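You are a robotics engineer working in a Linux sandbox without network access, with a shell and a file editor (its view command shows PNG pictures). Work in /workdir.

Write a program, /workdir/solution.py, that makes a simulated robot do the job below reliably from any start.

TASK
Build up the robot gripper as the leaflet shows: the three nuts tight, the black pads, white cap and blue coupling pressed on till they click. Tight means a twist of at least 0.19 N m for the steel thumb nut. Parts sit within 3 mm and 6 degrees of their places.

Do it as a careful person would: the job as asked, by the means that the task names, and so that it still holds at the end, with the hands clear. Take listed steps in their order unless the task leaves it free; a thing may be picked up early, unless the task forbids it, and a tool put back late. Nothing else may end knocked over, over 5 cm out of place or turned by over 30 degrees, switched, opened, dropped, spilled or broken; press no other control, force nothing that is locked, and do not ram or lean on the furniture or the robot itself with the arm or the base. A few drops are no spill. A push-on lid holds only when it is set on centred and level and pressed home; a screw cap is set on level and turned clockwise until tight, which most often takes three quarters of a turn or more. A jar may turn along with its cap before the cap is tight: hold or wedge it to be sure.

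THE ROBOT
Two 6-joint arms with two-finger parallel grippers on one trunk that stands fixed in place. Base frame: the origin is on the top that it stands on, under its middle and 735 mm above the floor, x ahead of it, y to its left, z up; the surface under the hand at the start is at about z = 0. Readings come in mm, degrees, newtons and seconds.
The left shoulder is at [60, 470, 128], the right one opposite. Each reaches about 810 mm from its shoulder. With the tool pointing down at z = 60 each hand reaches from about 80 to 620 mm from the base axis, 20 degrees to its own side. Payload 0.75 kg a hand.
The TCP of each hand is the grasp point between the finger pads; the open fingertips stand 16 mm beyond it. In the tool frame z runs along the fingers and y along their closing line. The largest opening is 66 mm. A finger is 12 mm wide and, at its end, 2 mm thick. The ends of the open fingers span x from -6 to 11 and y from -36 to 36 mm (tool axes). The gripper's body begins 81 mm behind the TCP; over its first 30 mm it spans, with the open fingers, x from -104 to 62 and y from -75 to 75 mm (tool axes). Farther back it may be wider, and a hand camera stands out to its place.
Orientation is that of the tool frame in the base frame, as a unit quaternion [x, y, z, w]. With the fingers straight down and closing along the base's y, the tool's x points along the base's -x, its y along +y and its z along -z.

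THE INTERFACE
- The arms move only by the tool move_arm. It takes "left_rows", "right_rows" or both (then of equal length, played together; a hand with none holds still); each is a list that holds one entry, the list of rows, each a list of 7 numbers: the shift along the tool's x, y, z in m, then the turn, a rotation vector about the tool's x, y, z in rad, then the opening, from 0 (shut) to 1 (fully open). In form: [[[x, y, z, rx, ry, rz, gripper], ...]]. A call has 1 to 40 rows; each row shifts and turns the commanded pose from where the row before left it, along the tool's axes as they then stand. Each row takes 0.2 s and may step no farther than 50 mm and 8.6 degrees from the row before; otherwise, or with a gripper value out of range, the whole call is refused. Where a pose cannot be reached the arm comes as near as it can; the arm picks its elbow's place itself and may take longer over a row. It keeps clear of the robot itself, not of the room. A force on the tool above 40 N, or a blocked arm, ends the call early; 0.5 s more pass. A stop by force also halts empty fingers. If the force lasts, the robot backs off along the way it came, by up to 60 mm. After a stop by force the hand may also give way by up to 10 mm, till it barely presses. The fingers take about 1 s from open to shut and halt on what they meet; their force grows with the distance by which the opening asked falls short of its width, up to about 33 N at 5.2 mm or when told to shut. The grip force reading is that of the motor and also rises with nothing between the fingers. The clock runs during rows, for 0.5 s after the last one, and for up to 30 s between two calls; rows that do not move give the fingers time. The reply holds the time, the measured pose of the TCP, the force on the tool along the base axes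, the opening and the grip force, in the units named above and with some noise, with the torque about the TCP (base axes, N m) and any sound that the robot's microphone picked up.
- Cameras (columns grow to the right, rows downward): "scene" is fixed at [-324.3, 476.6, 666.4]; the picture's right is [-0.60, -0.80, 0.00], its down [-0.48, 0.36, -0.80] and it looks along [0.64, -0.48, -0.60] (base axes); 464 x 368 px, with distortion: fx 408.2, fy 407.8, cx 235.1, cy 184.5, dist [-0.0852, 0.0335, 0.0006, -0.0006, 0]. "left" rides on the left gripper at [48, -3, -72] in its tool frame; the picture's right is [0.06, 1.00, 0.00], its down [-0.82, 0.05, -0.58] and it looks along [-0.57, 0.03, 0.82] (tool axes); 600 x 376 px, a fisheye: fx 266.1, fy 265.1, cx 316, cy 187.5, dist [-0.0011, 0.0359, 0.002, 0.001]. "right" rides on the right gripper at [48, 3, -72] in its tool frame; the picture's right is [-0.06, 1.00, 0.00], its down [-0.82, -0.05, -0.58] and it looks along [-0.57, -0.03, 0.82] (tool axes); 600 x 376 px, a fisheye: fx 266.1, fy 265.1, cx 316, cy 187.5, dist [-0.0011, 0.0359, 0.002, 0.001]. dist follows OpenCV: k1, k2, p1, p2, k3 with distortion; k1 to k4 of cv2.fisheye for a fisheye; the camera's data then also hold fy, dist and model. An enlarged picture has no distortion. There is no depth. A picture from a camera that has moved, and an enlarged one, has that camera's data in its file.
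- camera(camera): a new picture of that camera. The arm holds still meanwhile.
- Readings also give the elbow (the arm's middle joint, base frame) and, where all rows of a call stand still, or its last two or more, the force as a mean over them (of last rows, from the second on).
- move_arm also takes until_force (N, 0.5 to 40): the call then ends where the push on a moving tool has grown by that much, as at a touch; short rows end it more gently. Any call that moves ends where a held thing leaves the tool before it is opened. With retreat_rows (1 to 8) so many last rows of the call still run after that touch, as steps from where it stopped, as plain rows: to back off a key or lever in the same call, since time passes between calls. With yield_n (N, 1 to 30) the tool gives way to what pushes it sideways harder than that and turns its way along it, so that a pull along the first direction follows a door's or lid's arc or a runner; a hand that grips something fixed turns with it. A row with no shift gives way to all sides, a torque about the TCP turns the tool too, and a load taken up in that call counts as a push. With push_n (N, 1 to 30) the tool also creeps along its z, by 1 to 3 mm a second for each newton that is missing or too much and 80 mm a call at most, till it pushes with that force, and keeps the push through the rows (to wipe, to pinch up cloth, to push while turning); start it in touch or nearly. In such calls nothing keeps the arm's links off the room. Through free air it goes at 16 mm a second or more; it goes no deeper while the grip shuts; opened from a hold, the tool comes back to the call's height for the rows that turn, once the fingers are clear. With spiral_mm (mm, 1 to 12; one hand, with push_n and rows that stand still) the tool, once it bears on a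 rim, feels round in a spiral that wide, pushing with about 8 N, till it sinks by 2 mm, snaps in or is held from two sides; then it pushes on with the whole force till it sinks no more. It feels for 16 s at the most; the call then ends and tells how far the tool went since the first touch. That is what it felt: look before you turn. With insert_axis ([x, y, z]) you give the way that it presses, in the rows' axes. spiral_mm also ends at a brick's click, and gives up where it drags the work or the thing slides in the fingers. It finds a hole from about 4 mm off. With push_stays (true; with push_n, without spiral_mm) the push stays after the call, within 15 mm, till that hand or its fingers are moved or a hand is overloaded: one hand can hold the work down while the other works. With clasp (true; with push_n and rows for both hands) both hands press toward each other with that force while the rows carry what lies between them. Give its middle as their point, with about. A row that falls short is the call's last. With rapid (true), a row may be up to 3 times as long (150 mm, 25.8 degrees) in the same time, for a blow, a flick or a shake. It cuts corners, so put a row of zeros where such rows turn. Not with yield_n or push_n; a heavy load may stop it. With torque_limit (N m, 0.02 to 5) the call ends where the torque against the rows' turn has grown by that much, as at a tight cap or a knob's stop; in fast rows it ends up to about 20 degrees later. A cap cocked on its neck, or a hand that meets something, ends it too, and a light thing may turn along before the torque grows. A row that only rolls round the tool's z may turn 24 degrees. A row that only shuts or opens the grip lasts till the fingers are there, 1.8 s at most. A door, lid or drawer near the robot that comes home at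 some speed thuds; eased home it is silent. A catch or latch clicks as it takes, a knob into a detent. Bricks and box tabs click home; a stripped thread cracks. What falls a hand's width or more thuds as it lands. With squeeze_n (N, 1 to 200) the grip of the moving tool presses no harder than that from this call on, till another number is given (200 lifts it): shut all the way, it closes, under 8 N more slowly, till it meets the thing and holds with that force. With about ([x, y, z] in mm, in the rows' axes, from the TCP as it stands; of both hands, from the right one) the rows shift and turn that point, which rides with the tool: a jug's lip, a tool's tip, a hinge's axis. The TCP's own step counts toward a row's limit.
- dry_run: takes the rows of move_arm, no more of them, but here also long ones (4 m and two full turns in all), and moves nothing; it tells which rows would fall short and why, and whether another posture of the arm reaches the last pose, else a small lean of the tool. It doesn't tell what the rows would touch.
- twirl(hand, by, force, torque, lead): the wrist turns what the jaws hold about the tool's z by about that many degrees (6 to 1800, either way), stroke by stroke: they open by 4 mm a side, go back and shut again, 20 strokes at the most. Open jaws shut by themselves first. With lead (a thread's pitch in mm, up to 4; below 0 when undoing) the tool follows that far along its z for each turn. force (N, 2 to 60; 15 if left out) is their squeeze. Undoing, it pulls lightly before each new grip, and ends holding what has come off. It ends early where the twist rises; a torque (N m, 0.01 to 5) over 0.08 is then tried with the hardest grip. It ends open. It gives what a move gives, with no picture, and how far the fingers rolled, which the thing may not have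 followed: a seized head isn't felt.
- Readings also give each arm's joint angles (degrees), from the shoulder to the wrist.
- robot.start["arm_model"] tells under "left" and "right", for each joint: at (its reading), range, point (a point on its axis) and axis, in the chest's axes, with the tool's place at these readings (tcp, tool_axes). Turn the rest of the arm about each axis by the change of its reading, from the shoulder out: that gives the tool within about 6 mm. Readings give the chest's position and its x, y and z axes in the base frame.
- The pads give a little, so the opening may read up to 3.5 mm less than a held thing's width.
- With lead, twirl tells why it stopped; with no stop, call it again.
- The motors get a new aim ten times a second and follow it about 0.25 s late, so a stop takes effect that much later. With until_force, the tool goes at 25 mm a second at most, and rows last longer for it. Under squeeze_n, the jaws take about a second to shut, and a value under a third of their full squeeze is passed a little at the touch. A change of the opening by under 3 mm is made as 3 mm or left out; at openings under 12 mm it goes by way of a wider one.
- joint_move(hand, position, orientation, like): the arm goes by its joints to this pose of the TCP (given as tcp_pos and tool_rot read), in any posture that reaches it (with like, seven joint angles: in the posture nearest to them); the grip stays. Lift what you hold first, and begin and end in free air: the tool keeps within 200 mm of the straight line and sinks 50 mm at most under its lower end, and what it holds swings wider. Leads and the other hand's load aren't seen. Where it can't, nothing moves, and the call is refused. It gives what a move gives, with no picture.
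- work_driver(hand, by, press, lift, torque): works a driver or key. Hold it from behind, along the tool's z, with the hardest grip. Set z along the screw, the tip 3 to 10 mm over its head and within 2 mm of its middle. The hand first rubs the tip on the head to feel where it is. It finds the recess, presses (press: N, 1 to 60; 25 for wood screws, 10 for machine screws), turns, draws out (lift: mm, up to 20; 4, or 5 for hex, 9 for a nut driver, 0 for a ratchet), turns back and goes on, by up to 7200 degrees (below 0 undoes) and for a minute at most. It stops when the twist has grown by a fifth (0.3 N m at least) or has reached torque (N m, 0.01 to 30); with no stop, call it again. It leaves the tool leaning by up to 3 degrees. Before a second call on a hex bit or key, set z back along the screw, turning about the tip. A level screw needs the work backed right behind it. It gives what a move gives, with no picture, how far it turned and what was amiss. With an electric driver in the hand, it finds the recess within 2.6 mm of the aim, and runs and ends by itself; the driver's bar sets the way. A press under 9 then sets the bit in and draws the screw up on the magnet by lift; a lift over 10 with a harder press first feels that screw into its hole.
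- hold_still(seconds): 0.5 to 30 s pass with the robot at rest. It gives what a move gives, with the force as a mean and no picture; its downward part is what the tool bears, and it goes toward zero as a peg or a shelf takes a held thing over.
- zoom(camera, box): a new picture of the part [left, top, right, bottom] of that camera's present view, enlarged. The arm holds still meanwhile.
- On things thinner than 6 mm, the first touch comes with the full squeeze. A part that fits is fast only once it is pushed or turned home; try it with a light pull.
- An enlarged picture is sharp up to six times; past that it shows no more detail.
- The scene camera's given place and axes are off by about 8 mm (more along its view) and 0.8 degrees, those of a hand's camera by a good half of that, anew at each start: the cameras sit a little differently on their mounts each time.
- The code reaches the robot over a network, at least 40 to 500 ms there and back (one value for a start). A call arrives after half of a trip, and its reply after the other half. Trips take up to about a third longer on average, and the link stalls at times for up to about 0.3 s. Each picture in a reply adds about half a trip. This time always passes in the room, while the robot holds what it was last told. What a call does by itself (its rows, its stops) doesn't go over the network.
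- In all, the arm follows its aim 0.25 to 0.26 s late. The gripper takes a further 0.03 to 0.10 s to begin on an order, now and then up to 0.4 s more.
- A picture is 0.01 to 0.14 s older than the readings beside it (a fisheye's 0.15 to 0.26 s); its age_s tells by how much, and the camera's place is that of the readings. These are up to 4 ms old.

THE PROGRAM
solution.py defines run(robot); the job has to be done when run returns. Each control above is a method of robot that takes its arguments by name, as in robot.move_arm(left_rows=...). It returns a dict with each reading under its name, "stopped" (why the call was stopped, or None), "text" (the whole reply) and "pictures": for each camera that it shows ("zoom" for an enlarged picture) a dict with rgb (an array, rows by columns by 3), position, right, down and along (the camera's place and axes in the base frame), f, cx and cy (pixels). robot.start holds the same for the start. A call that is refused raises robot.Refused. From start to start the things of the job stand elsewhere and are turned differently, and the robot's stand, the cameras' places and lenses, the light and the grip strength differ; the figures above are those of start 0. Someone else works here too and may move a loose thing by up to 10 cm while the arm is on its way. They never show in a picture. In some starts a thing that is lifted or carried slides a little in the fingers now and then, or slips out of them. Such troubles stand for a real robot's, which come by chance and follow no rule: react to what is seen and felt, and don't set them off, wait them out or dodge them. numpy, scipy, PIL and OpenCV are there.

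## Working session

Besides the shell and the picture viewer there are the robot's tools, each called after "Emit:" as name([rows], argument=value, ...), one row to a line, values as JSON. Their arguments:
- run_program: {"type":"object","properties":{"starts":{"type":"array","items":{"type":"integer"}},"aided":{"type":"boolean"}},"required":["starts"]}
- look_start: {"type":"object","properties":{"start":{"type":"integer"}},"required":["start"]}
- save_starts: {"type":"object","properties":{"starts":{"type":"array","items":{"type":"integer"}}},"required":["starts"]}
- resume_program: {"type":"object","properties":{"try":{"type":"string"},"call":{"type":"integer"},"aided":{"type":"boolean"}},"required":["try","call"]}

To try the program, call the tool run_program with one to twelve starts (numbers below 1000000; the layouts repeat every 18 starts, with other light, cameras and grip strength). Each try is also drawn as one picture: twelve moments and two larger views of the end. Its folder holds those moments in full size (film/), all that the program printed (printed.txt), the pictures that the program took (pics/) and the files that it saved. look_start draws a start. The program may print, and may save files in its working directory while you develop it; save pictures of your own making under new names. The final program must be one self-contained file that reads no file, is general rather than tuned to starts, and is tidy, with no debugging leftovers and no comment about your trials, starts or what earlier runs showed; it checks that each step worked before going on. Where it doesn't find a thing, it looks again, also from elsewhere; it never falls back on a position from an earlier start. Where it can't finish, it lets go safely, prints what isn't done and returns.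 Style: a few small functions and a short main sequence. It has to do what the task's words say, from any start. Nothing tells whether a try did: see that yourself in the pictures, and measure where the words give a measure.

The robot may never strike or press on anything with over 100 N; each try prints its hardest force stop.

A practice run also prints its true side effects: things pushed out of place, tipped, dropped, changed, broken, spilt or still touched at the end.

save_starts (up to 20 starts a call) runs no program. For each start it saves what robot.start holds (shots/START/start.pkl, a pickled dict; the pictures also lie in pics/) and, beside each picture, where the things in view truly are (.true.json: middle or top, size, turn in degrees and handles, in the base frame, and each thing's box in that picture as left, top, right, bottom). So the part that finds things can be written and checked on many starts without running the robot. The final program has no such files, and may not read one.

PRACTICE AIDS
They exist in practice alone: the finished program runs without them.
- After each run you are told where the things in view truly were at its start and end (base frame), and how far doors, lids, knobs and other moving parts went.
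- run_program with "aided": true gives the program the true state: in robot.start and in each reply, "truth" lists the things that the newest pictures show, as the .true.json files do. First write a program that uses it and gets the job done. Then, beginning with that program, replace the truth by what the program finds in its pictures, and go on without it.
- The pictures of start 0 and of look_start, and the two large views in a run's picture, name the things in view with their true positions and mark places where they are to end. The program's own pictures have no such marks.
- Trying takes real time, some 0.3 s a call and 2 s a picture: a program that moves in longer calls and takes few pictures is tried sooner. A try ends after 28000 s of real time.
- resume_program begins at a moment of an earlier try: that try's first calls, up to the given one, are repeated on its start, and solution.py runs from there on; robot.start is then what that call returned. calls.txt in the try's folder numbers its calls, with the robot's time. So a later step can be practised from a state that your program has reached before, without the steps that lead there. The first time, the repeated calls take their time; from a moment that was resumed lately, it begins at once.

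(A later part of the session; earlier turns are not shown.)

```bash
cd /workdir && grep -n -B12 -A14 spiral runs/024_start4/solution.py | head -70; grep -n -i -A3 "spiral\|TEXT" runs/024_start4/log.txt | cut -c1-220 | head -40
```

```text
1688-def go_on(scene,more):
1689-    arm=scene.busy; stand=Stand(*more['stand']); seat=next((s for s in SEATS if s.name==more['seat']),None)
1690-    if not seat: return lay_down(scene,arm,stand)
1691-    global insert
1692-    old=insert
1693-    if height_over(scene,arm,seat)<seat.entry and distance(arm.pose@arm.held,seat_pose(scene,seat))<30: insert=lambda *a:0
1694-    try: build_in(scene,arm,seat,stand)
1695-    finally: insert=old
1696-
1697-
1698-def tell(tag,scene,arm,seat):
1699-    say('    '+tag, six_of(inv(seat_pose(scene, seat)) @ arm.pose @ arm.held)[:5], 'lag', (arm.pose-arm.aim)[:3,3], arm.reply[arm.side + '_force'], arm.clicks, arm.width, arm.reply['t'])
1700:def spiral(scene,arm,seat,push,mm):
1701-    axis=(-arm.pose[2,:3]).tolist()
1702:    arm.note(arm.robot.move_arm(**{arm.side+'_rows':[[[0,0,0,0,0,0,arm.opening/FULL]]*2]},push_n=push,spiral_mm=mm,insert_axis=axis))
1703:    tell('spiral',scene,arm,seat)
1704-    arm.anchor()
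1705-    arm.note(arm.robot.hold_still(seconds=0.5)); tell('after',scene,arm,seat)
1706-def insert(scene, arm, seat, turned):
1707-    scene.go(arm, inverse(arm.side, tool_for(scene, arm, seat, turned, seat.entry + HOVER)))
1708-    for _ in range(3):
1709-        offer(scene, arm, seat, turned)
1710-        if lower(scene, arm, seat): return
1711-        say('    BLOCKED')
1712-        arm.line(shift(z=max(0,(arm.pose-arm.aim)[2,3]-2)) @ arm.aim, 3)
1713:        spiral(scene,arm,seat,10,3)
1714-        arm.look((seat_pose(scene, seat)@seat.kind.middle)[:3,3],30)
1715-        if height_over(scene,arm,seat)<6: return
1716-        arm.line(tool_for(scene, arm, seat, turned, seat.entry + HOVER), 6)
1717-    raise Exception('x')
1718-def press_home(scene, arm, seat, opening):
1719-    c0=arm.clicks
1720-    if seat.slot==1:
1721-      for k in range(14):
1722-        arm.line(shift(z=-3) @ arm.aim, 3); tell('push',scene,arm,seat)
1723-        if arm.clicks>c0 or arm.reply[arm.side + '_force'][2]>32: break
1724-      arm.line(shift(z=max(0,(arm.pose-arm.aim)[2,3]-1)) @ arm.aim, 3)
1725-    else:
1726-      for push in (14,18,22,26,30):
1727:        spiral(scene,arm,seat,push,1)
1728-        if arm.clicks>c0: break
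1729-    arm.look((seat_pose(scene, seat)@seat.kind.middle)[:3,3],30)
1730-    let_go(arm, opening)
1731-
1732-import base64
1733-STATE=_pk.loads(base64.b64decode(b'gASVUz0AAAAAAAB9lCiMBGNhbGyUTcYCjARidXN5lIwEbGVmdJSMBWJ1aWx0lH2UKIwKYmFzZSBqYXcgMpSMFm51bXB5Ll9jb3JlLm11bHRpYXJyYXmUjAxfcmVjb25zdHJ1Y3SUk5SMBW51bXB5lIwHbmRhcnJheZSTlEsAhZRDAWKUh5RSlChLAUsESwSGlGgKjAVkdHlwZZSTlIwCZjiUiYiHlFKUKEsDjAE8lE5OTkr/////Sv////9LAHSUYolDgBZ135c8ft2/YLOcRE5m7L8AAAAAAAAAAPgYGS14ljvAYLOcRE5m7D8Wdd+XPH7dvwAAAAAAAAAA7py1QmU5R0AAAAAAAAAAAAAAAAAAAAAAAAAAAAAA8D8AAAAAAAAowAAAAAAAAAAAAAAAAAAAAAAAAAAAAAAAAAAAAAAAAPA/lHSUYowKYmFzZSBqYXcgMZRoCWgMSwCFlGgOh5RSlChLAUsESwSGlGgWiUOAn2/f9Y/+7z/OrETe+i6TPwAAAAAAAAAAyMIYuaQzS0DOrETe+i6Tv59v3/WP/u8/AAAAAAAAAAAANV7Ges7MvwAAAAAAAAAAAAAAAAAAAAAAAAAAAADwPwAAAAAAACjAAAAAAAAAAAAAAAAAAAAAAAAAAAAAAAAAAAAAAAAA8D+UdJRijApiYXNlIGphdyAzlGgJaAxLAIWUaA6HlFKUKEsBSwRLBIaUaBaJQ4BsAFFVq4zev0mORHZ7Huw/AAAAAAAAAAAYrpLVBTQ7wEmORHZ7Huy/bABRVauM3r8AAAAAAAAAANZ1SMwcREfAAAAAAAAAAAAAAAAAAAAAAAAAAAAAAPA/AAAAAAAAKMAAAAAAAAAAAAAAAAAAAAAAAAAAAAAAAAAAAAAAAADwP5R0lGKMDWJyYXNzIGRvd2VsIDOUaAloDEsAhZRoDoeUUpQoSwFLBEsEhpRoFolDgGLFHMFdS9+/TWvPFd3p6z8AAAAAAAAAAABI5HpbqDXATWvPFd3p679ixRzBXUvfvwAAAAAAAAAAzFXjvwiKQsAAAAAAAAAAAAAAAAAAAAAA////////7z/NzMzMzMwEwAAAAAAAAAAAAAAAAAAAAAAAAAAAAAAAAAAAAAAAAPA/lHSUYowNYnJhc3MgZG93ZWwgMpRoCWgMSwCFlGgOh5RSlChLAUsESwSGlGgWiUOAEPFlmtE937/ZFvsOqO3rvwAAAAAAAAAAkKMfvQZ3NcDZFvsOqO3rPxDxZZrRPd+/AAAAAAAAAACAGlaRDppCQAAAAAAAAAAAAAAAAAAAAAAAAAAAAADwP83MzMzMzATAAAAAAAAAAAAAAAAAAAAAAAAAAAAAAAAAAAAAAAAA8D+UdJRijA1icmFzcyBkb3dlbCAxlGgJaAxLAIWUaA6HlFKUKEsBSwRLBIaUaBaJQ4AqZ4v0o//vP8DCLl4SMIO/AAAAAAAAAADAyHhug3xFQMDCLl4SMIM/KmeL9KP/7z8AAAAAAAAAAIDZCdTdKcK/AAAAAAAAAAAAAAAAAAAAAAAAAAAAAPA/zczMzMzMBMAAAAAAAAAAAAAAAAAAAAAAAAAAAAAAAAAAAAAAAADwP5R0lGKMDHJlZCBmaW5nZXIgMZRoCWgMSwCFlGgOh5RSlChLAUsESwSGlGgWiUOAvvN433X77z+uwDTb6QqhvwAAAAAAAAAAKJIzDtDZR0CuwDTb6QqhP77zeN91++8/AAAAAAAAAAAAaAU97aLPvwAAAAAAAAAAAAAAAAAAAAAAAAAAAADwPwAAAAAAACBAAAAAAAAAAAAAAAAAAAAAAAAAAAAAAAAAAAAAAAAA8D+UdJRijAxyZWQgZmluZ2VyIDKUaAloDEsAhZRoDoeUUpQoSwFLBEsEhpRoFolDgERLEhNZAeC/hkKRorO1678AAAAAAAAAANAyzgTawDfAhkKRorO16z9ESxITWQHgvwAAAAAAAAAAJkE56u7xQ0AAAAAAAAAAAAAAAAAAAAAAAAAAAAAA8D8AAAAAAAAgQAAAAAAAAAAAAAAAAAAAAAAAAAAAAAAAAAAAAAAAAPA/lHSUYowMcmVkIGZpbmdlciAzlGgJaAxLAIWUaA6HlFKUKEsBSwRLBIaUaBaJQ4AjgSMbP/bev/j1thCOAew/AAAAAAAAAAAwGuKFmlM3wPj1thCOAey/I4EjGz/23r8AAAAAAAAAANi0XzdJzUTAAAAAAAAAAAAAAAAAAAAAAAA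AAAAAAPA/AAAAAAAAIEAAAAAAAAAAAAAAAAAAAAAAAAAAAAAAAAAAAAAAAADwP5R0lGKMC3RodW1iIG51dCAxlGgJaAxLAIWUaA6HlFKUKEsBSwRLBIaUaBaJQ4DR+SXn+v/vPxtYtum0D2K/AAAAAAAAAAAw34cvgpJQQBtYtum0D2I/0fkl5/r/7z8AAAAAAAAAAABbq6bExsA/AAAAAAAAAAAAAAAAAAAAAAAAAAAAAPA/AAAAAAAANEAAAAAAAAAAAAAAAAAAAAAAAAAAAAAAAAAAAAAAAADwP5R0lGKMC3RodW1iIG51dCAylGgJaAxLAIWUaA6HlFKUKEsBSwRLBIaUaBaJQ4COIRyfbZTevyiEe59fHOy/AAAAAAAAAAC45okJsMBAwCiEe59fHOw/jiEcn22U3r8AAAAAAAAAAADJi9S+qExAAAAAAAAAAAAAAAAAAAAAAAAAAAAAAPA/AAAAAAAANEAAAAAAAAAAAAAAAAAAAAAAAAAAAAAAAAAAAAAAAADwP5R0lGKMC3RodW1iIG51dCAzlGgJaAxLAIWUaA6HlFKUKEsBSwRLBIaUaBaJQ4Dv1mk8kijgv+tLwa7mnus/AAAAAAAAAADwSDF+Oq5AwOtLwa7mnuu/79ZpPJIo4L8AAAAAAAAAAIAHimACqEzAAAAAAAAAAAAAAAAAAAAAAAAAAAAAAPA/AAAAAAAANEAAAAAAAAAAAAAAAAAAAAAAAAAAAAAAAAAAAAAAAADwP5R0lGKMBnNwcmluZ5RoCWgMSwCFlGgOh5RSlChLAUsESwSGlGgWiUOA6vP/////7z+27QoYVM+rPgAAAAAAAAAAAKBeMQ3a07+27QoYVM+rvurz/////+8/AAAAAAAAAACAWZu1qpTRvwAAAAAAAAAAAAAAAAAAAAAAAAAAAADwPwAAAAAAAAAAAAAAAAAAAAAAAAAAAAAAAAAAAAAAAAAAAAAAAAAA8D+UdJRijAt5ZWxsb3cgc3RhcpRoCWgMSwCFlGgOh5RSlChLAUsESwSGlGgWiUOA2k2rnAA/4D/o7GMRu5HrvwAAAAAAAAAAACAkJS8Bu7/o7GMRu5HrP9pNq5wAP+A/AAAAAAAAAABAn734Rf/gvwAAAAAAAAAAAAAAAAAAAAAAAAAAAADwPwAAAAAAADpAAAAAAAAAAAAAAAAAAAAAAAAAAAAAAAAAAAAAAAAA8D+UdJRidYwEYm9keZRoCWgMSwCFlGgOh5RSlChLAUsESwSGlGgWiUOAuZu4BP//7z+ptPjuoPowP0cnAPm2i06/S2XxFAGecUDrvB2cg98wvxAtncf8/+8/kftizYpmXD8NAdpLF3k1wE0jalN4j04/hkXzOohlXL+IhSXw+//vP/zYoSMHokxAAAAAAAAAAAAAAAAAAAAAAAAAAAAAAAAAAAAAAAAA8D+UdJRijARtb3JllH2UjARhcm1zlH2UKGgDfZQojAZlcnJvcnOUaAloDEsAhZRoDoeUUpQoSwFLDIWUaBaJQ2A0mTimf1Tmv0nYKrN/scS/ZNbeAn8227+8MYL9qhX+PzsUwO7n8fw/aQTCzCZ5+7/RC3hFP8cRQLi4Li3gbAvAya/8Y1lf9r/nrW6bP63Dv1IikTQBM9K/hZ1YfpZY0r+UdJRijAVzbGFja5RoCWgMSwCFlGgOh5RSlChLAUsGhZRoFolDMDMzMzMzM8M/MzMzMzMz478pXI/C9SjMvzMzMzMzM8O/CtejcD0Kxz+amZmZmZm5P5R0lGKMBGxlYWSUaAloDEsAhZRoDoeUUpQoSwFLBoWUaBaJQzAE3UeXGY2RP5SO/isWzOm/pGs9oMsE5j9jr2MA8A/mPyyWporXud6/EwbzYYYDq7+UdJRijARlZGdllGgJaAxLAIWUaA6HlFKUKEsBSwaFlGgWiUMw1bSkZOm2T0CSTR7q1xdCQCWU/dKXeUtAPvUO97d8+D9fkgiRTQJWQK3Uh8mqgUzAlHSUYowHY29tbWFuZJRoCWgMSwCFlGgOh5RSlChLAUsESwSGlGgWiUOAzpcq0MOR3z+dDL3pwdPrP76Wb3NPb5Y/zNUNY7YjckDhTzNDHNDrP1kv3TK0d9+/sLXnqGMxq7++TNk7qF4jwNM94jiuIaK/DrG0jcQppz/hK13/d/Lvvwc2Bm+nCGFAAAAAAAAAAAAAAAAAAAAAAAAAAAAAAAAAAAAAAAAA8D+UdJRijAdvcGVuaW5nlEdANgAAAAAAAIwFYWltZWSUaAloDEsAhZRoDoeUUpQoSwFLBoWUaBaJQzDr15VNW7ZPQJJNHurXF0JAJZT90pd5S0A+9Q73t3z4P1+SCJFNAlZArdSHyaqBTMCUdJRijAR3b29klGgJaAxLAIWUaA6HlFKUKEsBSwK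FlGgTjAJmNJSJiIeUUpQoSwNoF05OTkr/////Sv////9LAHSUYolDCCCCYj5IV8U+lHSUYowGY2xpY2tzlEsAjARoZWxklGgJaAxLAIWUaA6HlFKUKEsBSwRLBIaUaBaJQ4CImpEeCPvvP7InLdmZ6m6/RUDBzle5ob+MBE/Br4MywKqxosdUyG+/21Z92+b/77/IAvYNZ3lovwBgu2sIj50/ojHbjc+3ob/DzTlyQo9pP1V5x7IN+++/YBE+MqGOMUAAAAAAAAAAAAAAAAAAAAAAAAAAAAAAAAAAAAAAAADwP5R0lGKMBGtpbmSUTowEbGVuc5R9lCiMAWaUR0BwoZmZmZmajAJjeJRHQHPAAAAAAACMAmN5lEdAZ3AAAAAAAIwFc2hhcGWUTXgBTVgCSwOHlHV1jAVyaWdodJR9lChogmgJaAxLAIWUaA6HlFKUKEsBSwyFlGgWiUNgb3G/sUBKyb+XeGzUYpuyv17TIhZ+H8a/EdMgq6k40b8Pi1dD9gP8P6kFyf5RZALAMaQLQDkB9r/9Tc9e2LTRv6B8RsnJyPs/motdZ1xY1z/FUtKlisTBP3w4UU1bUr0/lHSUYmiJaAloDEsAhZRoDoeUUpQoSwFLBoWUaBaJQzAzMzMzMzPDvzMzMzMzM+O/KVyPwvUozD8zMzMzMzPDPwrXo3A9Csc/mpmZmZmZuT+UdJRiaJBoCWgMSwCFlGgOh5RSlChLAUsGhZRoFolDMMquOlkhfNG/ylPliZWa/788kLGvesACQPakcBiZGe+/KO03D78h8j9rFhmwVfELQJR0lGJol2gJaAxLAIWUaA6HlFKUKEsBSwaFlGgWiUMwAAAAAAAAFEAAAAAAAAA5wAAAAAAAgFtAAAAAAAAAAAAAAAAAAMBXQAAAAAAAAAAAlHSUYmieaAloDEsAhZRoDoeUUpQoSwFLBEsEhpRoFolDgIKXnDzi/u+/dWm03hOqkD9qTaoDDbBmPxN41tAWvHFAHYmUA8m+kD9aAWgy3frvP6v/iSLtE6A/6itouQsOfMA1Om2gs3xivxpgEDRNGaA/ocv+te37779zEZ0JoUxuQAAAAAAAAAAAAAAAAAAAAAAAAAAAAAAAAAAAAAAAAPA/lHSUYmilR0A3AAAAAAAAaKZoCWgMSwCFlGgOh5RSlChLAUsGhZRoFolDMAAAAAAAABRAAAAAAAAAOcAAAAAAAIBbQAAAAAAAAAAAAAAAAADAV0AAAAAAAAAAAJR0lGJorWgJaAxLAIWUaA6HlFKUKEsBSwKFlGi0iUMIQKRSPhgzuj6UdJRiaLhLAGi5aAloDEsAhZRoDoeUUpQoSwFLBEsEhpRoFolDgMwWgDdY/++/sGH/mpTxML+NJCQjeuaJP1BWF229JQtA4nxGddYtI7/+gJ5qrf/vP40X5l8lLII/AITy0GBA0b+wzBQ0a+eJv/gvg7jNKoI/1QMfuAX/77+mnHuiQRpAQAAAAAAAAAAAAAAAAAAAAAAAAAAAAAAAAAAAAAAAAPA/lHSUYmjATmjBfZQoaMNHQHChmZmZmZpoxEdAc8AAAAAAAGjFR0BncAAAAAAAaMZNeAFNWAJLA4eUdXV1jAZ0aGluZ3OUXZQoKE5dlGgJaAxLAIWUaA6HlFKUKEsBSwhLA4aUaBaJQ8BmZmZmZuZGwDMzMzMzc1HAAAAAAAAAAABmZmZmZuZGwDMzMzMzc1HAAAAAAAAALkBmZmZmZuZGwDMzMzMzc1FAAAAAAAAAAABmZmZmZuZGwDMzMzMzc1FAAAAAAAAALkBmZmZmZuZGQDMzMzMzc1HAAAAAAAAAAABmZmZmZuZGQDMzMzMzc1HAAAAAAAAALkBmZmZmZuZGQDMzMzMzc1FAAAAAAAAAAABmZmZmZuZGQDMzMzMzc1FAAAAAAAAALkCUdJRiYU07AmgJaAxLAIWUaA6HlFKUKEsBSwRLBIaUaBaJQ4BStVXD+v/vv8+wUmJ+TmK/3uBff9p+9z5rIz8CGyZvQLqnRqtwTmI/0n5eifn/77/0xAGqRblRv3an/cexbm3AakPW8sEH+j5H1qn/DLlRvwAjvMX+/+8/Gp5uda/KpT8AAAAAAAAAAAAAAAAAAAAAAAAAAAAAAAAAAAAAAADwP5R0lGKJRwAAAAAAAAAAdJQoTl2UaAloDEsAhZRoDoeUUpQoSwFLCEsDhpRoFolDwAAAAAAAAE3AAAAAAACAVsAAAAAAAAAAAAAAAAAAAE3AAAAAAACAVsAAAAAAAABJQAAAAAAAAE3AAAAAAACAVkAAAAAAAAAAAAAAAAAAAE3AAAAAAACAVkAAAAAAAABJQAAAAAAAAE1AAAAAAACAVsAAAAAAAAAAAAAAAAAAAE1AAAAAAACAVsAAAAAAAABJQAAAAAA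AAE1AAAAAAACAVkAAAAAAAAAAAAAAAAAAAE1AAAAAAACAVkAAAAAAAABJQJR0lGJhSwBoCWgMSwCFlGgOh5RSlChLAUsESwSGlGgWiUOAAAAAAAAA8L8HXBQzJqahvAAAAAAAAAAAAAAAAAAgcEAHXBQzJqahPAAAAAAAAPC/AAAAAAAAAAAAAAAAACB8QAAAAAAAAAAAAAAAAAAAAAAAAAAAAADwPwAAAAAAAAAAAAAAAAAAAAAAAAAAAAAAAAAAAAAAAAAAAAAAAAAA8D+UdJRiiUcAAAAAAAAAAHSUKE5dlGgJaAxLAIWUaA6HlFKUKEsBSwhLA4aUaBaJQ8CqvIbyGrp+QAAAAAAAYHtAAAAAAAAAAABVXkN5DXWDQAAAAAAAYHtAAAAAAACAcUBVXkN5DW2GQAAAAAAAYHtAAAAAAACAcUBVXkN5DW2GQAAAAAAAYHtAAAAAAAAAAADMayivoYx+QAAAAAAAUINAAAAAAAAAAADmNZTXUF6DQAAAAAAAUINAAAAAAACAcUDmNZTXUFaGQAAAAAAAUINAAAAAAACAcUDmNZTXUFaGQAAAAAAAUINAAAAAAAAAAACUdJRiYUsAaAloDEsAhZRoDoeUUpQoSwFLBEsEhpRoFolDgAAAAAAAAPA/AAAAAAAAAAAAAAAAAAAAAAAAAAAAAAAAAAAAAAAAAAAAAAAAAADwPwAAAAAAAAAAAAAAAAAAAAAAAAAAAAAAAAAAAAAAAAAAAAAAAAAA8D8AAAAAAAAAAAAAAAAAAAAAAAAAAAAAAAAAAAAAAAAAAAAAAAAAAPA/lHSUYolHAAAAAAAAAAB0lChOXZRoCWgMSwCFlGgOh5RSlChLAUsISwOGlGgWiUPAp9T/1UQLgEAAAAAAAIBqwAAAAAAAAAAAp9T/1UQjhEAAAAAAAIBqwAAAAAAAgHFAp9T/1UQbh0AAAAAAAIBqwAAAAAAAgHFAp9T/1UQbh0AAAAAAAIBqwAAAAAAAAAAAY2RZR74bgEAAAAAAAIBrQAAAAAAAAAAAY2RZR74zhEAAAAAAAIBrQAAAAAAAgHFAY2RZR74rh0AAAAAAAIBrQAAAAAAAgHFAY2RZR74rh0AAAAAAAIBrQAAAAAAAAAAAlHSUYmFLAGgJaAxLAIWUaA6HlFKUKEsBSwRLBIaUaBaJQ4AAAAAAAADwPwAAAAAAAAAAAAAAAAAAAAAAAAAAAAAAAAAAAAAAAAAAAAAAAAAA8D8AAAAAAAAAAAAAAAAAAAAAAAAAAAAAAAAAAAAAAAAAAAAAAAAAAPA/AAAAAAAAAAAAAAAAAAAAAAAAAAAAAAAAAAAAAAAAAAAAAAAAAADwP5R0lGKJRwAAAAAAAAAAdJQoTl2UaAloDEsAhZRoDoeUUpQoSwFLVEsDhpRoFolC4AcAAAAAAGAtcSNAAAAAYKo94b8AAAAAAAAAAAAAAGAtcSNAAAAAYKo94b8AAAAAAAA0QAAAAGBkKSNAAAAAAD+I3z8AAAAAAAAAAAAAAGBkKSNAAAAAAD+I3z8AAAAAAAA0QAAAAGDZlyJAAAAAIDJn8T8AAAAAAAAAAAAAAGDZlyJAAAAAIDJn8T8AAAAAAAA0QAAAAGAjBiJAAAAA4CHv+j8AAAAAAAAAAAAAAGAjBiJAAAAA4CHv+j8AAAAAAAA0QAAAAOD/TyBAAAAA4ObLC0AAAAAAAAAAAAAAAOD/TyBAAAAA4ObLC0AAAAAAAAA0QAAAAEAhVh5AAAAAQEGwEkAAAAAAAAAAAAAAAEAhVh5AAAAAQEGwEkAAAAAAAAA0QAAAAGB4UBpAAAAAAPYiGEAAAAAAAAAAAAAAAGB4UBpAAAAAAPYiGEAAAAAAAAA0QAAAAOB0bhdAAAAAYFsxG0AAAAAAAAAAAAAAAOB0bhdAAAAAYFsxG0AAAAAAAAA0QAAAAKCazRJAAAAA4NvoHkAAAAAAAAAAAAAAAKCazRJAAAAA4NvoHkAAAAAAAAA0QAAAAOCgow5AAAAAYPIbIEAAAAAAAAAAAAAAAOCgow5AAAAAYPIbIEAAAAAAAAA0QAAAAOAdJgtAAAAA4N1vIEAAAAAAAAAAAAAAAOAdJgtAAAAA4N1vIEAAAAAAAAA0QAAAAKDf8r2/AAAAACMTI0AAAAAAAAAAAAAAAKDf8r2/AAAAACMTI0AAAAAAAAA0QAAAAEBIuwnAAAAAAM9lIkAAAAAAAAAAAAAAAEBIuwnAAAAAAM9lIkAAAAAAAAA0QAAAAOC9nBHAAAAAYDdHIUAAAAAAAAAAAAAAAOC9nBHAAAAAYDdHIUAAAAAAAAA0QAAAACCY/RPAAAAA4Jy3IEAAAAAAAAAAAAAAACCY/RPAAAAA4Jy3IEAAAAAAAAA0QAAAAEBRXxbAAAAAwM0nIEA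AAAAAAAAAAAAAAEBRXxbAAAAAwM0nIEAAAAAAAAA0QAAAAOBevRvAAAAAALFEHEAAAAAAAAAAAAAAAOBevRvAAAAAALFEHEAAAAAAAAA0QAAAAAAFuh7AAAAA4KNYGUAAAAAAAAAAAAAAAAAFuh7AAAAA4KNYGUAAAAAAAAA0QAAAAGBIdCHAAAAAYLvUEkAAAAAAAAAAAAAAAGBIdCHAAAAAYLvUEkAAAAAAAAA0QAAAAAB5wCHAAAAAwEwJEUAAAAAAAAAAAAAAAAB5wCHAAAAAwEwJEUAAAAAAAAA0QAAAAOCRPSPAAAAA4IMeAEAAAAAAAAAAAAAAAOCRPSPAAAAA4IMeAEAAAAAAAAA0QAAAAGDRiSPAAAAAAOQN+T8AAAAAAAAAAAAAAGDRiSPAAAAAAOQN+T8AAAAAAAA0QAAAAOAbhyPAAAAAoO1KrT8AAAAAAAAAAAAAAOAbhyPAAAAAoO1KrT8AAAAAAAA0QAAAAABnhCPAAAAAwIEz978AAAAAAAAAAAAAAABnhCPAAAAAwIEz978AAAAAAAA0QAAAAEBTfyDAAAAA4JfxEcAAAAAAAAAAAAAAAEBTfyDAAAAA4JfxEcAAAAAAAAA0QAAAAACCyh/AAAAAgCVdFMAAAAAAAAAAAAAAAACCyh/AAAAAgCVdFMAAAAAAAAA0QAAAAAAJzxnAAAAAoKNxGsAAAAAAAAAAAAAAAAAJzxnAAAAAoKNxGsAAAAAAAAA0QAAAAODxCxXAAAAAQMcXHsAAAAAAAAAAAAAAAODxCxXAAAAAQMcXHsAAAAAAAAA0QAAAAEAv4gvAAAAAoGhIIMAAAAAAAAAAAAAAAEAv4gvAAAAAoGhIIMAAAAAAAAA0QAAAAKB6fvu/AAAAwEuDIcAAAAAAAAAAAAAAAKB6fvu/AAAAwEuDIcAAAAAAAAA0QAAAAODVcvS/AAAAgMPRIcAAAAAAAAAAAAAAAODVcvS/AAAAgMPRIcAAAAAAAAA0QAAAAIAEvcc/AAAAgBfaIcAAAAAAAAAAAAAAAIAEvcc/AAAAgBfaIcAAAAAAAAA0QAAAAABCSvo/AAAAAGPiIcAAAAAAAAAAAAAAAABCSvo/AAAAAGPiIcAAAAAAAAA0QAAAACDjRwVAAAAAAKqcIcAAAAAAAAAAAAAAACDjRwVAAAAAAKqcIcAAAAAAAAA0QAAAAKA+WxdAAAAAYLPXH8AAAAAAAAAAAAAAAKA+WxdAAAAAYLPXH8AAAAAAAAA0QAAAAADc9BtAAAAAAH2NHcAAAAAAAAAAAAAAAADc9BtAAAAAAH2NHcAAAAAAAAA0QAAAAGDj0x5AAAAAAIWoGsAAAAAAAAAAAAAAAGDj0x5AAAAAAIWoGsAAAAAAAAA0QAAAAMArbCFAAAAA4KpEFMAAAAAAAAAAAAAAAMArbCFAAAAA4KpEFMAAAAAAAAA0QAAAAOBn/yFAAAAAAOHEEMAAAAAAAAAAAAAAAOBn/yFAAAAAAOHEEMAAAAAAAAA0QAAAAICakiJAAAAAYKCKCsAAAAAAAAAAAAAAAICakiJAAAAAYKCKCsAAAAAAAAA0QAAAAODDJSNAAAAAIPGLA8AAAAAAAAAAAAAAAODDJSNAAAAAIPGLA8AAAAAAAAA0QAAAAOBUbyNAAAAAQMQMAMAAAAAAAAAAAAAAAOBUbyNAAAAAQMQMAMAAAAAAAAA0QJR0lGJhSwBoCWgMSwCFlGgOh5RSlChLAUsESwSGlGgWiUOAAAAAAAAA8D8AAAAAAAAAAAAAAAAAAAAApsceQDKweUAAAAAAAAAAAAAAAAAAAPA/AAAAAAAAAACYsOvfQyd8QAAAAAAAAAAAAAAAAAAAAAAAAAAAAADwPwAAAAAAAAAAAAAAAAAAAAAAAAAAAAAAAAAAAAAAAAAAAAAAAAAA8D+UdJRiiEcAAAAAAAAAAHSUKE5dlGgJaAxLAIWUaA6HlFKUKEsBS1ZLA4aUaBaJQhAIAAAAAACgtjEjQAAAAKA1WALAAAAAAAAAAAAAAACgtjEjQAAAAKA1WALAAAAAAAAANEAAAAAAAukiQAAAAIAOnPO/AAAAAAAAAAAAAAAAAukiQAAAAIAOnPO/AAAAAAAANEAAAAAAOqAiQAAAAOBAGcS/AAAAAAAAAAAAAAAAOqAiQAAAAOBAGcS/AAAAAAAANEAAAABg2S8hQAAAAOC6YgFAAAAAAAAAAAAAAABg2S8hQAAAAOC6YgFAAAAAAAAANEAAAABgeL0dQAAAAAAB0BJAAAAAAAAAAAAAAABgeL0dQAAAAAAB0BJAAAAAAAAANEAAAADgC5QcQAAAAMCOWRVAAAAAAAAAAAAAAADgC5QcQAAAAMCOWRVAAAAAAAAANEAAAAAARmobQAAAAADf4xdAAAA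AAAAAAAAAAAAARmobQAAAAADf4xdAAAAAAAAANEAAAADgOH8YQAAAAEA9NRtAAAAAAAAAAAAAAADgOH8YQAAAAEA9NRtAAAAAAAAANEAAAABgUpIVQAAAAEC1iB5AAAAAAAAAAAAAAABgUpIVQAAAAEC1iB5AAAAAAAAANEAAAABgiDcOQAAAAABttyFAAAAAAAAAAAAAAABgiDcOQAAAAABttyFAAAAAAAAANEAAAACg9q0KQAAAAIDDGyJAAAAAAAAAAAAAAACg9q0KQAAAAIDDGyJAAAAAAAAANEAAAACgRpcDQAAAACDV5CJAAAAAAAAAAAAAAACgRpcDQAAAACDV5CJAAAAAAAAANEAAAABgrvf4PwAAAGBtriNAAAAAAAAAAAAAAABgrvf4PwAAAGBtriNAAAAAAAAANEAAAADALSmzPwAAAGAT+SNAAAAAAAAAAAAAAADALSmzPwAAAGAT+SNAAAAAAAAANEAAAABAS6v2vwAAAAAHRCRAAAAAAAAAAAAAAABAS6v2vwAAAAAHRCRAAAAAAAAANEAAAAAgIrcDwAAAAGCoKSRAAAAAAAAAAAAAAAAgIrcDwAAAAGCoKSRAAAAAAAAANEAAAABgK4MIwAAAACCZqSNAAAAAAAAAAAAAAABgK4MIwAAAACCZqSNAAAAAAAAANEAAAACA+XgTwAAAAKBOKCJAAAAAAAAAAAAAAACA+XgTwAAAAKBOKCJAAAAAAAAANEAAAABgjuIVwAAAACCBpyFAAAAAAAAAAAAAAABgjuIVwAAAACCBpyFAAAAAAAAANEAAAACgZlIbwAAAAKAkfR9AAAAAAAAAAAAAAACgZlIbwAAAAKAkfR9AAAAAAAAANEAAAADg/VgewAAAAOAdrBxAAAAAAAAAAAAAAADg/VgewAAAAOAdrBxAAAAAAAAANEAAAABAlf0gwAAAAACICxhAAAAAAAAAAAAAAABAlf0gwAAAAACICxhAAAAAAAAANEAAAACgLeUhwAAAAODqnxJAAAAAAAAAAAAAAACgLeUhwAAAAODqnxJAAAAAAAAANEAAAAAAoH8iwAAAAKAVBQ5AAAAAAAAAAAAAAAAAoH8iwAAAAKAVBQ5AAAAAAAAANEAAAADgXmcjwAAAAOAOLANAAAAAAAAAAAAAAADgXmcjwAAAAOAOLANAAAAAAAAANEAAAADg6gEkwAAAAGA24Pc/AAAAAAAAAAAAAADg6gEkwAAAAGA24Pc/AAAAAAAANEAAAADAK/8jwAAAAEAElK2/AAAAAAAAAAAAAADAK/8jwAAAAEAElK2/AAAAAAAANEAAAADANBIjwAAAAKAYxfy/AAAAAAAAAAAAAADANBIjwAAAAKAYxfy/AAAAAAAANEAAAADASDwhwAAAAOA4zA3AAAAAAAAAAAAAAADASDwhwAAAAOA4zA3AAAAAAAAANEAAAAAgBKAgwAAAAEAodhHAAAAAAAAAAAAAAAAgBKAgwAAAAEAodhHAAAAAAAAANEAAAAAAeDYewAAAAODOxhTAAAAAAAAAAAAAAAAAeDYewAAAAODOxhTAAAAAAAAANEAAAAAALSkYwAAAAAC+YRvAAAAAAAAAAAAAAAAALSkYwAAAAAC+YRvAAAAAAAAANEAAAACAtU8IwAAAAGCiMSHAAAAAAAAAAAAAAACAtU8IwAAAAGCiMSHAAAAAAAAANEAAAADgsLoEwAAAAGBikCHAAAAAAAAAAAAAAADgsLoEwAAAAGBikCHAAAAAAAAANEAAAABAfyj7vwAAAACDTSLAAAAAAAAAAAAAAABAfyj7vwAAAACDTSLAAAAAAAAANEAAAADgRRzXvwAAAGBHaCPAAAAAAAAAAAAAAADgRRzXvwAAAGBHaCPAAAAAAAAANEAAAABgXfX4PwAAACD/+yPAAAAAAAAAAAAAAABgXfX4PwAAACD/+yPAAAAAAAAANEAAAABAxvAMQAAAACD3qyPAAAAAAAAAAAAAAABAxvAMQAAAACD3qyPAAAAAAAAANEAAAAAgJugUQAAAACD9/iLAAAAAAAAAAAAAAAAgJugUQAAAACD9/iLAAAAAAAAANEAAAADgVSgaQAAAAMAwEyHAAAAAAAAAAAAAAADgVSgaQAAAAMAwEyHAAAAAAAAANEAAAACgrxEdQAAAAADDWR/AAAAAAAAAAAAAAACgrxEdQAAAAADDWR/AAAAAAAAANEAAAACAvZoiQAAAAGAyuBLAAAAAAAAAAAAAAACAvZoiQAAAAGAyuBLAAAAAAAAANEAAAADASOUiQAAAAKBt9RDAAAAAAAAAAAAAAADASOUiQAAAAKBt9RDAAAAAAAAANECUdJRiYUsAaAloDEsAhZRoDoeUUpQoSwFLBEsEhpRoFolDgAAAAAAAAPA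/AAAAAAAAAAAAAAAAAAAAAPeE3nbLtHlAAAAAAAAAAAAAAAAAAADwPwAAAAAAAAAAHaWSDxqpf0AAAAAAAAAAAAAAAAAAAAAAAAAAAAAA8D8AAAAAAAAAAAAAAAAAAAAAAAAAAAAAAAAAAAAAAAAAAAAAAAAAAPA/lHSUYohHAAAAAAAAAAB0lChOXZRoCWgMSwCFlGgOh5RSlChLAUtASwOGlGgWiUIABgAAAAAAQMXdJUAAAAAAET4MQAAAAAAAAAAAAAAAQMXdJUAAAAAAET4MQAAAAAAAADRAAAAAwH3fJEAAAABABOYUQAAAAAAAAAAAAAAAwH3fJEAAAABABOYUQAAAAAAAADRAAAAAIGiRI0AAAADgK9cZQAAAAAAAAAAAAAAAIGiRI0AAAADgK9cZQAAAAAAAADRAAAAAgA/qIkAAAABA5lAcQAAAAAAAAAAAAAAAgA/qIkAAAABA5lAcQAAAAAAAADRAAAAA4IJCIkAAAACgZcseQAAAAAAAAAAAAAAA4IJCIkAAAACgZcseQAAAAAAAADRAAAAAYBxUHUAAAACg8K8kQAAAAAAAAAAAAAAAYBxUHUAAAACg8K8kQAAAAAAAADRAAAAAYHweGEAAAAAABZMmQAAAAAAAAAAAAAAAYHweGEAAAAAABZMmQAAAAAAAADRAAAAAIL3uEEAAAADAeMooQAAAAAAAAAAAAAAAIL3uEEAAAADAeMooQAAAAAAAADRAAAAAQINw/D8AAAAAhGgqQAAAAAAAAAAAAAAAQINw/D8AAAAAhGgqQAAAAAAAADRAAAAAoKMCKMAAAABAt8j+PwAAAAAAAAAAAAAAoKMCKMAAAABAt8j+PwAAAAAAADRAAAAA4DdLKcAAAACghNGVPwAAAAAAAAAAAAAA4DdLKcAAAACghNGVPwAAAAAAADRAAAAAYJg8KcAAAADAdfn4vwAAAAAAAAAAAAAAYJg8KcAAAADAdfn4vwAAAAAAADRAAAAA4P0kJ8AAAAAAwJQLwAAAAAAAAAAAAAAA4P0kJ8AAAAAAwJQLwAAAAAAAADRAAAAA4AfBJcAAAACAYs4SwAAAAAAAAAAAAAAA4AfBJcAAAACAYs4SwAAAAAAAADRAAAAA4EUMJMAAAAAg9ukVwAAAAAAAAAAAAAAA4EUMJMAAAAAg9ukVwAAAAAAAADRAAAAAgIlWIcAAAADgRJ0ZwAAAAAAAAAAAAAAAgIlWIcAAAADgRJ0ZwAAAAAAAADRAAAAAAI5FG8AAAADgdeUdwAAAAAAAAAAAAAAAAI5FG8AAAADgdeUdwAAAAAAAADRAAAAAwLJEGcAAAAAA5n0ewAAAAAAAAAAAAAAAwLJEGcAAAAAA5n0ewAAAAAAAADRAAAAAgBVFFcAAAACgJq4fwAAAAAAAAAAAAAAAgBVFFcAAAACgJq4fwAAAAAAAADRAAAAAAFNGE8AAAACg+yIgwAAAAAAAAAAAAAAAAFNGE8AAAACg+yIgwAAAAAAAADRAAAAA4Kzt+r8AAADgUfggwAAAAAAAAAAAAAAA4Kzt+r8AAADgUfggwAAAAAAAADRAAAAAoPfXp78AAADAnOogwAAAAAAAAAAAAAAAoPfXp78AAADAnOogwAAAAAAAADRAAAAAYMt78T8AAADgz5EgwAAAAAAAAAAAAAAAYMt78T8AAADgz5EgwAAAAAAAADRAAAAAoLAjDEAAAACgMOUdwAAAAAAAAAAAAAAAoLAjDEAAAACgMOUdwAAAAAAAADRAAAAAACqkEEAAAABAP58cwAAAAAAAAAAAAAAAACqkEEAAAABAP58cwAAAAAAAADRAAAAA4OHFFUAAAABgzhQawAAAAAAAAAAAAAAA4OHFFUAAAABgzhQawAAAAAAAADRAAAAAoLjjGkAAAAAgSYwXwAAAAAAAAAAAAAAAoLjjGkAAAAAgSYwXwAAAAAAAADRAAAAAoL0PHkAAAAAATW4UwAAAAAAAAAAAAAAAoL0PHkAAAAAATW4UwAAAAAAAADRAAAAAYDqdIEAAAADgmFERwAAAAAAAAAAAAAAAYDqdIEAAAADgmFERwAAAAAAAADRAAAAAIPKyJEAAAAAg1UP2vwAAAAAAAAAAAAAAIPKyJEAAAAAg1UP2vwAAAAAAADRAAAAAoOgBJUAAAAAAfsDtvwAAAAAAAAAAAAAAoOgBJUAAAAAAfsDtvwAAAAAAADRAAAAAoM2fJUAAAABAatF5vwAAAAAAAAAAAAAAoM2fJUAAAABAatF5vwAAAAAAADRAlHSUYmFLAGgJaAxLAIWUaA6HlFKUKEsBSwRLBIaUaBaJQ4AAAAAAAADwPwAAAAAAAAAAAAAAAAAAAAC3vYQuIjt2QAAAAAAAAAAAAAAAAAAA8D8AAAAAAAAAACz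xtAFpfHpAAAAAAAAAAAAAAAAAAAAAAAAAAAAAAPA/AAAAAAAAAAAAAAAAAAAAAAAAAAAAAAAAAAAAAAAAAAAAAAAAAADwP5R0lGKIRwAAAAAAAAAAdJQoSwNOS8poCWgMSwCFlGgOh5RSlChLAUsESwSGlGgWiUOA0RHc8v//7z9YXv+swJXSvmkokCZv/iw/9I/jlF0mdkDJG9dFKzzSPo0hz9n//+8/QjdRV8a3OD/vpf0a29l/QP3WAV99/iy/pxvCK8K3OL842a3M///vP0Bp7P7QHLo/AAAAAAAAAAAAAAAAAAAAAAAAAAAAAAAAAAAAAAAA8D+UdJRiiGgHjAZzY2FsYXKUk5RoFkMIFp1TVuyn5T+UhpRSlHSUKE5dlGgJaAxLAIWUaA6HlFKUKEsBS0pLA4aUaBaJQvAGAAAAAABgZPwiQAAAAADpjQnAAAAAAAAAAAAAAABgZPwiQAAAAADpjQnAAAAAAAAANEAAAADAysIiQAAAAAC7Q/+/AAAAAAAAAAAAAADAysIiQAAAAAC7Q/+/AAAAAAAANEAAAACgDPogQAAAAGDCMgZAAAAAAAAAAAAAAACgDPogQAAAAGDCMgZAAAAAAAAANEAAAADgPGwgQAAAAGAWKQpAAAAAAAAAAAAAAADgPGwgQAAAAGAWKQpAAAAAAAAANEAAAADAca4VQAAAAMCVhSBAAAAAAAAAAAAAAADAca4VQAAAAMCVhSBAAAAAAAAANEAAAADg0IYQQAAAAOB3AiNAAAAAAAAAAAAAAADg0IYQQAAAAOB3AiNAAAAAAAAANEAAAADg4zwLQAAAAKAvfCNAAAAAAAAAAAAAAADg4zwLQAAAAKAvfCNAAAAAAAAANEAAAAAAgJfPvwAAACCb3yVAAAAAAAAAAAAAAAAAgJfPvwAAACCb3yVAAAAAAAAANEAAAADghtX2vwAAAOAR0SVAAAAAAAAAAAAAAADghtX2vwAAAOAR0SVAAAAAAAAANEAAAADA53MIwAAAAID7OCVAAAAAAAAAAAAAAADA53MIwAAAAID7OCVAAAAAAAAANEAAAAAATCwVwAAAAEAMiSJAAAAAAAAAAAAAAAAATCwVwAAAAEAMiSJAAAAAAAAANEAAAADgTCAewAAAAKA6sR9AAAAAAAAAAAAAAADgTCAewAAAAKA6sR9AAAAAAAAANEAAAACA0CkhwAAAAKBDcBpAAAAAAAAAAAAAAACA0CkhwAAAAKBDcBpAAAAAAAAANEAAAABg1V0iwAAAAGD9QxZAAAAAAAAAAAAAAABg1V0iwAAAAGD9QxZAAAAAAAAANEAAAADAhqwiwAAAAGAsLBNAAAAAAAAAAAAAAADAhqwiwAAAAGAsLBNAAAAAAAAANEAAAAAAnUkjwAAAAEAT/wlAAAAAAAAAAAAAAAAAnUkjwAAAAEAT/wlAAAAAAAAANEAAAAAgApgjwAAAAEBu1QNAAAAAAAAAAAAAAAAgApgjwAAAAEBu1QNAAAAAAAAANEAAAADgTeYjwAAAAGCMW/s/AAAAAAAAAAAAAADgTeYjwAAAAGCMW/s/AAAAAAAANEAAAADAe54jwAAAAECtS9w/AAAAAAAAAAAAAADAe54jwAAAAECtS9w/AAAAAAAANEAAAABg2lYjwAAAAGDQT+q/AAAAAAAAAAAAAABg2lYjwAAAAGDQT+q/AAAAAAAANEAAAABgzZYhwAAAAEDOfQLAAAAAAAAAAAAAAABgzZYhwAAAAEDOfQLAAAAAAAAANEAAAADgoDgcwAAAAMClFRXAAAAAAAAAAAAAAADgoDgcwAAAAMClFRXAAAAAAAAANEAAAABgPhEbwAAAAOBPDBfAAAAAAAAAAAAAAABgPhEbwAAAAOBPDBfAAAAAAAAANEAAAAAA+bQUwAAAAGDxzx3AAAAAAAAAAAAAAAAA+bQUwAAAAGDxzx3AAAAAAAAANEAAAABAzQoPwAAAAOApTCHAAAAAAAAAAAAAAABAzQoPwAAAAOApTCHAAAAAAAAANEAAAAAAr/sGwAAAACCitSLAAAAAAAAAAAAAAAAAr/sGwAAAACCitSLAAAAAAAAANEAAAABgG+X9vwAAAMANHiTAAAAAAAAAAAAAAABgG+X9vwAAAMANHiTAAAAAAAAANEAAAADgkmvSPwAAAOD+bSXAAAAAAAAAAAAAAADgkmvSPwAAAOD+bSXAAAAAAAAANEAAAACg9RHwPwAAAOCi3SXAAAAAAAAAAAAAAACg9RHwPwAAAOCi3SXAAAAAAAAANEAAAABA4j4BQAAAAGAqxiXAAAAAAAAAAAAAAABA4j4BQAAAAGAqxiXAAAAAAAAANEAAAADgcuwNQAAAAODsJyXAAAAAAAAAAAAAAADgcuwNQAAAAODsJyX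AAAAAAAAANEAAAADgmXESQAAAACBdGiTAAAAAAAAAAAAAAADgmXESQAAAACBdGiTAAAAAAAAANEAAAADgMaoXQAAAAAAqhiLAAAAAAAAAAAAAAADgMaoXQAAAAAAqhiLAAAAAAAAANEAAAABg8SQbQAAAAODKeCHAAAAAAAAAAAAAAABg8SQbQAAAAODKeCHAAAAAAAAANEAAAAAAOeIcQAAAAKAi8iDAAAAAAAAAAAAAAAAAOeIcQAAAAKAi8iDAAAAAAAAANEAAAADggIAgQAAAAED2zRzAAAAAAAAAAAAAAADggIAgQAAAAED2zRzAAAAAAAAANEAAAAAgzVYiQAAAAOBFxxLAAAAAAAAAAAAAAAAgzVYiQAAAAOBFxxLAAAAAAAAANECUdJRiYUsAaAloDEsAhZRoDoeUUpQoSwFLBEsEhpRoFolDgAAAAAAAAPA/AAAAAAAAAAAAAAAAAAAAACzy7xWNtXlAAAAAAAAAAAAAAAAAAADwPwAAAAAAAAAAJy4ShqSjeEAAAAAAAAAAAAAAAAAAAAAAAAAAAAAA8D8AAAAAAAAAAAAAAAAAAAAAAAAAAAAAAAAAAAAAAAAAAAAAAAAAAPA/lHSUYohHAAAAAAAAAAB0lChLCE5LpGgJaAxLAIWUaA6HlFKUKEsBSwRLBIaUaBaJQ4CdiY3Pk4xBvwQyzub+/t6/hOllOiL/6z8rui7Wlwt2QBtdORwrpiy/n8/5kCL/6z9fa/62/v7eP4TojvjdsXXAeLUupv//778GzLIHSt0RP/feo1iK0kK/1pCXSNigHEAAAAAAAAAAAAAAAAAAAAAAAAAAAAAAAAAAAAAAAADwP5R0lGKIamcBAABoFkMIAAAA4BbE6T+UhpRSlHSUKEsGTkvKaAloDEsAhZRoDoeUUpQoSwFLBEsEhpRoFolDgC9AHFw1ED6/OeCond9D0L/mk35vB/Puv6ODCLsb3VRADEGbxChNCD+/hXioB/Puv4FS/6PfQ9A/ThvHlC5zTcCPg+/G///vv0wF4YtKzxI/Q3VxSSbZPT+p0FlJAz4eQAAAAAAAAAAAAAAAAAAAAAAAAAAAAAAAAAAAAAAAAPA/lHSUYohqZwEAAGgWQwgAAABgw1jkP5SGlFKUdJQoSwhOS6RoCWgMSwCFlGgOh5RSlChLAUsESwSGlGgWiUOAOTKnxA9qTr/w/4cx9MPaP9O6m7ozEe0/h9LZhtM2ekAY5xzg47lEP64t7640Ee0/tjmJXPLD2r9SOih0i6UuQKxqWa3+/++/JnpVIZhtKD8MsadfuSVSvw3WOUOybx5AAAAAAAAAAAAAAAAAAAAAAAAAAAAAAAAAAAAAAAAA8D+UdJRiiGpnAQAAaBZDCHj7IYEPzeM/lIaUUpR0lChLCE5LpGgJaAxLAIWUaA6HlFKUKEsBSwRLBIaUaBaJQ4AfB2/8QJNQP2wqspgqgd2/3ctbSopl7L+oF4IY6Zt8QN8kjfQEMki/Bo4rdYtl7L88c0xHKIHdP6rtUE4WWVLA+3ToWv7/779cFUCXxcAoP8FF/nMxSVS/Jk+rWGR+HEAAAAAAAAAAAAAAAAAAAAAAAAAAAAAAAAAAAAAAAADwP5R0lGKIamcBAABoFkMIAAAAQKrJ6D+UhpRSlHSUKEsHTkvWaAloDEsAhZRoDoeUUpQoSwFLBEsEhpRoFolDgBitMbb+/+8/sWwO93lE4b7rW8h2+ShSv/spI+6kaHVA8GcuKWHU3T4q0//s/v/vP0XHxf4tlVC/Sd4HBBjwd8C5x3TNASlSP9LECN0klVA/o5c5o/3/7z/XhaMpb2XBvwAAAAAAAAAAAAAAAAAAAAAAAAAAAAAAAAAAAAAAAPA/lHSUYohqZwEAAGgWQwgAAACABefqP5SGlFKUdJRldS4='))
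46:[759] TEXT the right tool went since the first touch: [-0.1, 0.4, -2.8]
47:[759]     spiral [ 0.38 -0.22  5.05 -0.72 -0.4 ] lag [ 0.61  0.37 -0.75] [-1.4, 2.6, 2.3] 0 14.8 1739.7
48-[760]     after [ 0.39 -0.31  5.05 -0.66 -0.42] lag [-0.  -0.1  0. ] [-0.2, 2.9, 0.2] 0 14.8 1740.8
49-[761] CHECKPOINT 14i t 1629.2 1740.8 cpu 19
50:[762] TEXT the right tool went since the first touch: [0.0, -0.1, -1.0]
51:[762]     spiral [ 0.57 -0.27  4.07 -0.33 -0.66] lag [ 0.03 -0.19 -0.99] [-3.0, -11.1, 7.9] 0 14.8 1758.4
52-[763]     after [ 0.56 -0.34  4.1  -0.42 -0.76] lag [-0.02  0.    0.01] [-3.2, -12.1, 8.1] 0 14.8 1759.5
53:[764] TEXT the right tool went since the first touch: [-0.2, -0.2, -0.2]
54:[764]     spiral [ 0.52 -0.24  3.89 -0.12 -0.91] lag [-0.28 -0.2  -0.21] [-5.1, 2.3, 12.4] 0 14.8 1776.3
55-[765]     after [ 0.53 -0.22  3.89 -0.1  -0.89] lag [ 0.01 -0.   -0.  ] [-4.2, 2.6, 11.2] 0 14.8 1777.4
56:[766] TEXT the right tool went since the first touch: [-0.2, -0.2, 0.0]
57:[766]     spiral [ 0.59 -0.14  3.72 -0.12 -1.18] lag [-0.17 -0.09 -0.2 ] [-4.3, 4.3, 11.5] 0 14.8 1794.2
58-[767]     after [ 0.6  -0.14  3.72 -0.12 -1.19] lag [0. 0. 0.] [-4.5, 5.1, 10.7] 0 14.8 1795.4
59:[768] TEXT the right tool went since the first touch: [-0.1, -0.1, 0.0]
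60:[768]     spiral [ 0.54 -0.14  3.65  0.42 -1.41] lag [-0.14 -0.09 -0.09] [-2.0, -0.7, 10.4] 0 14.8 1812.2
61-[769]     after [ 0.55 -0.14  3.75  0.43 -1.41] lag [-0.  -0.   0.1] [-3.4, -2.7, 9.2] 0 14.8 1813.3
62:[770] TEXT the right tool went since the first touch: [0.0, -0.1, 0.0]
63:[770]     spiral [ 0.54 -0.11  3.63  0.78 -1.37] lag [ 0.04 -0.    0.  ] [0.8, -2.9, 9.0] 0 14.8 1830.1
64-[771]     after [ 0.54 -0.11  3.63  0.78 -1.37] lag [0. 0. 0.] [-0.1, -2.1, 9.6] 0 14.8 1831.2
65-[775]     body [ 1.24 -0.24  0.77 -0.01  0.1   0.08] 0.78
66-[775]     inspect [-0.09 -0.31  4.58 -0.03  0.    0.  ] 0.73
```

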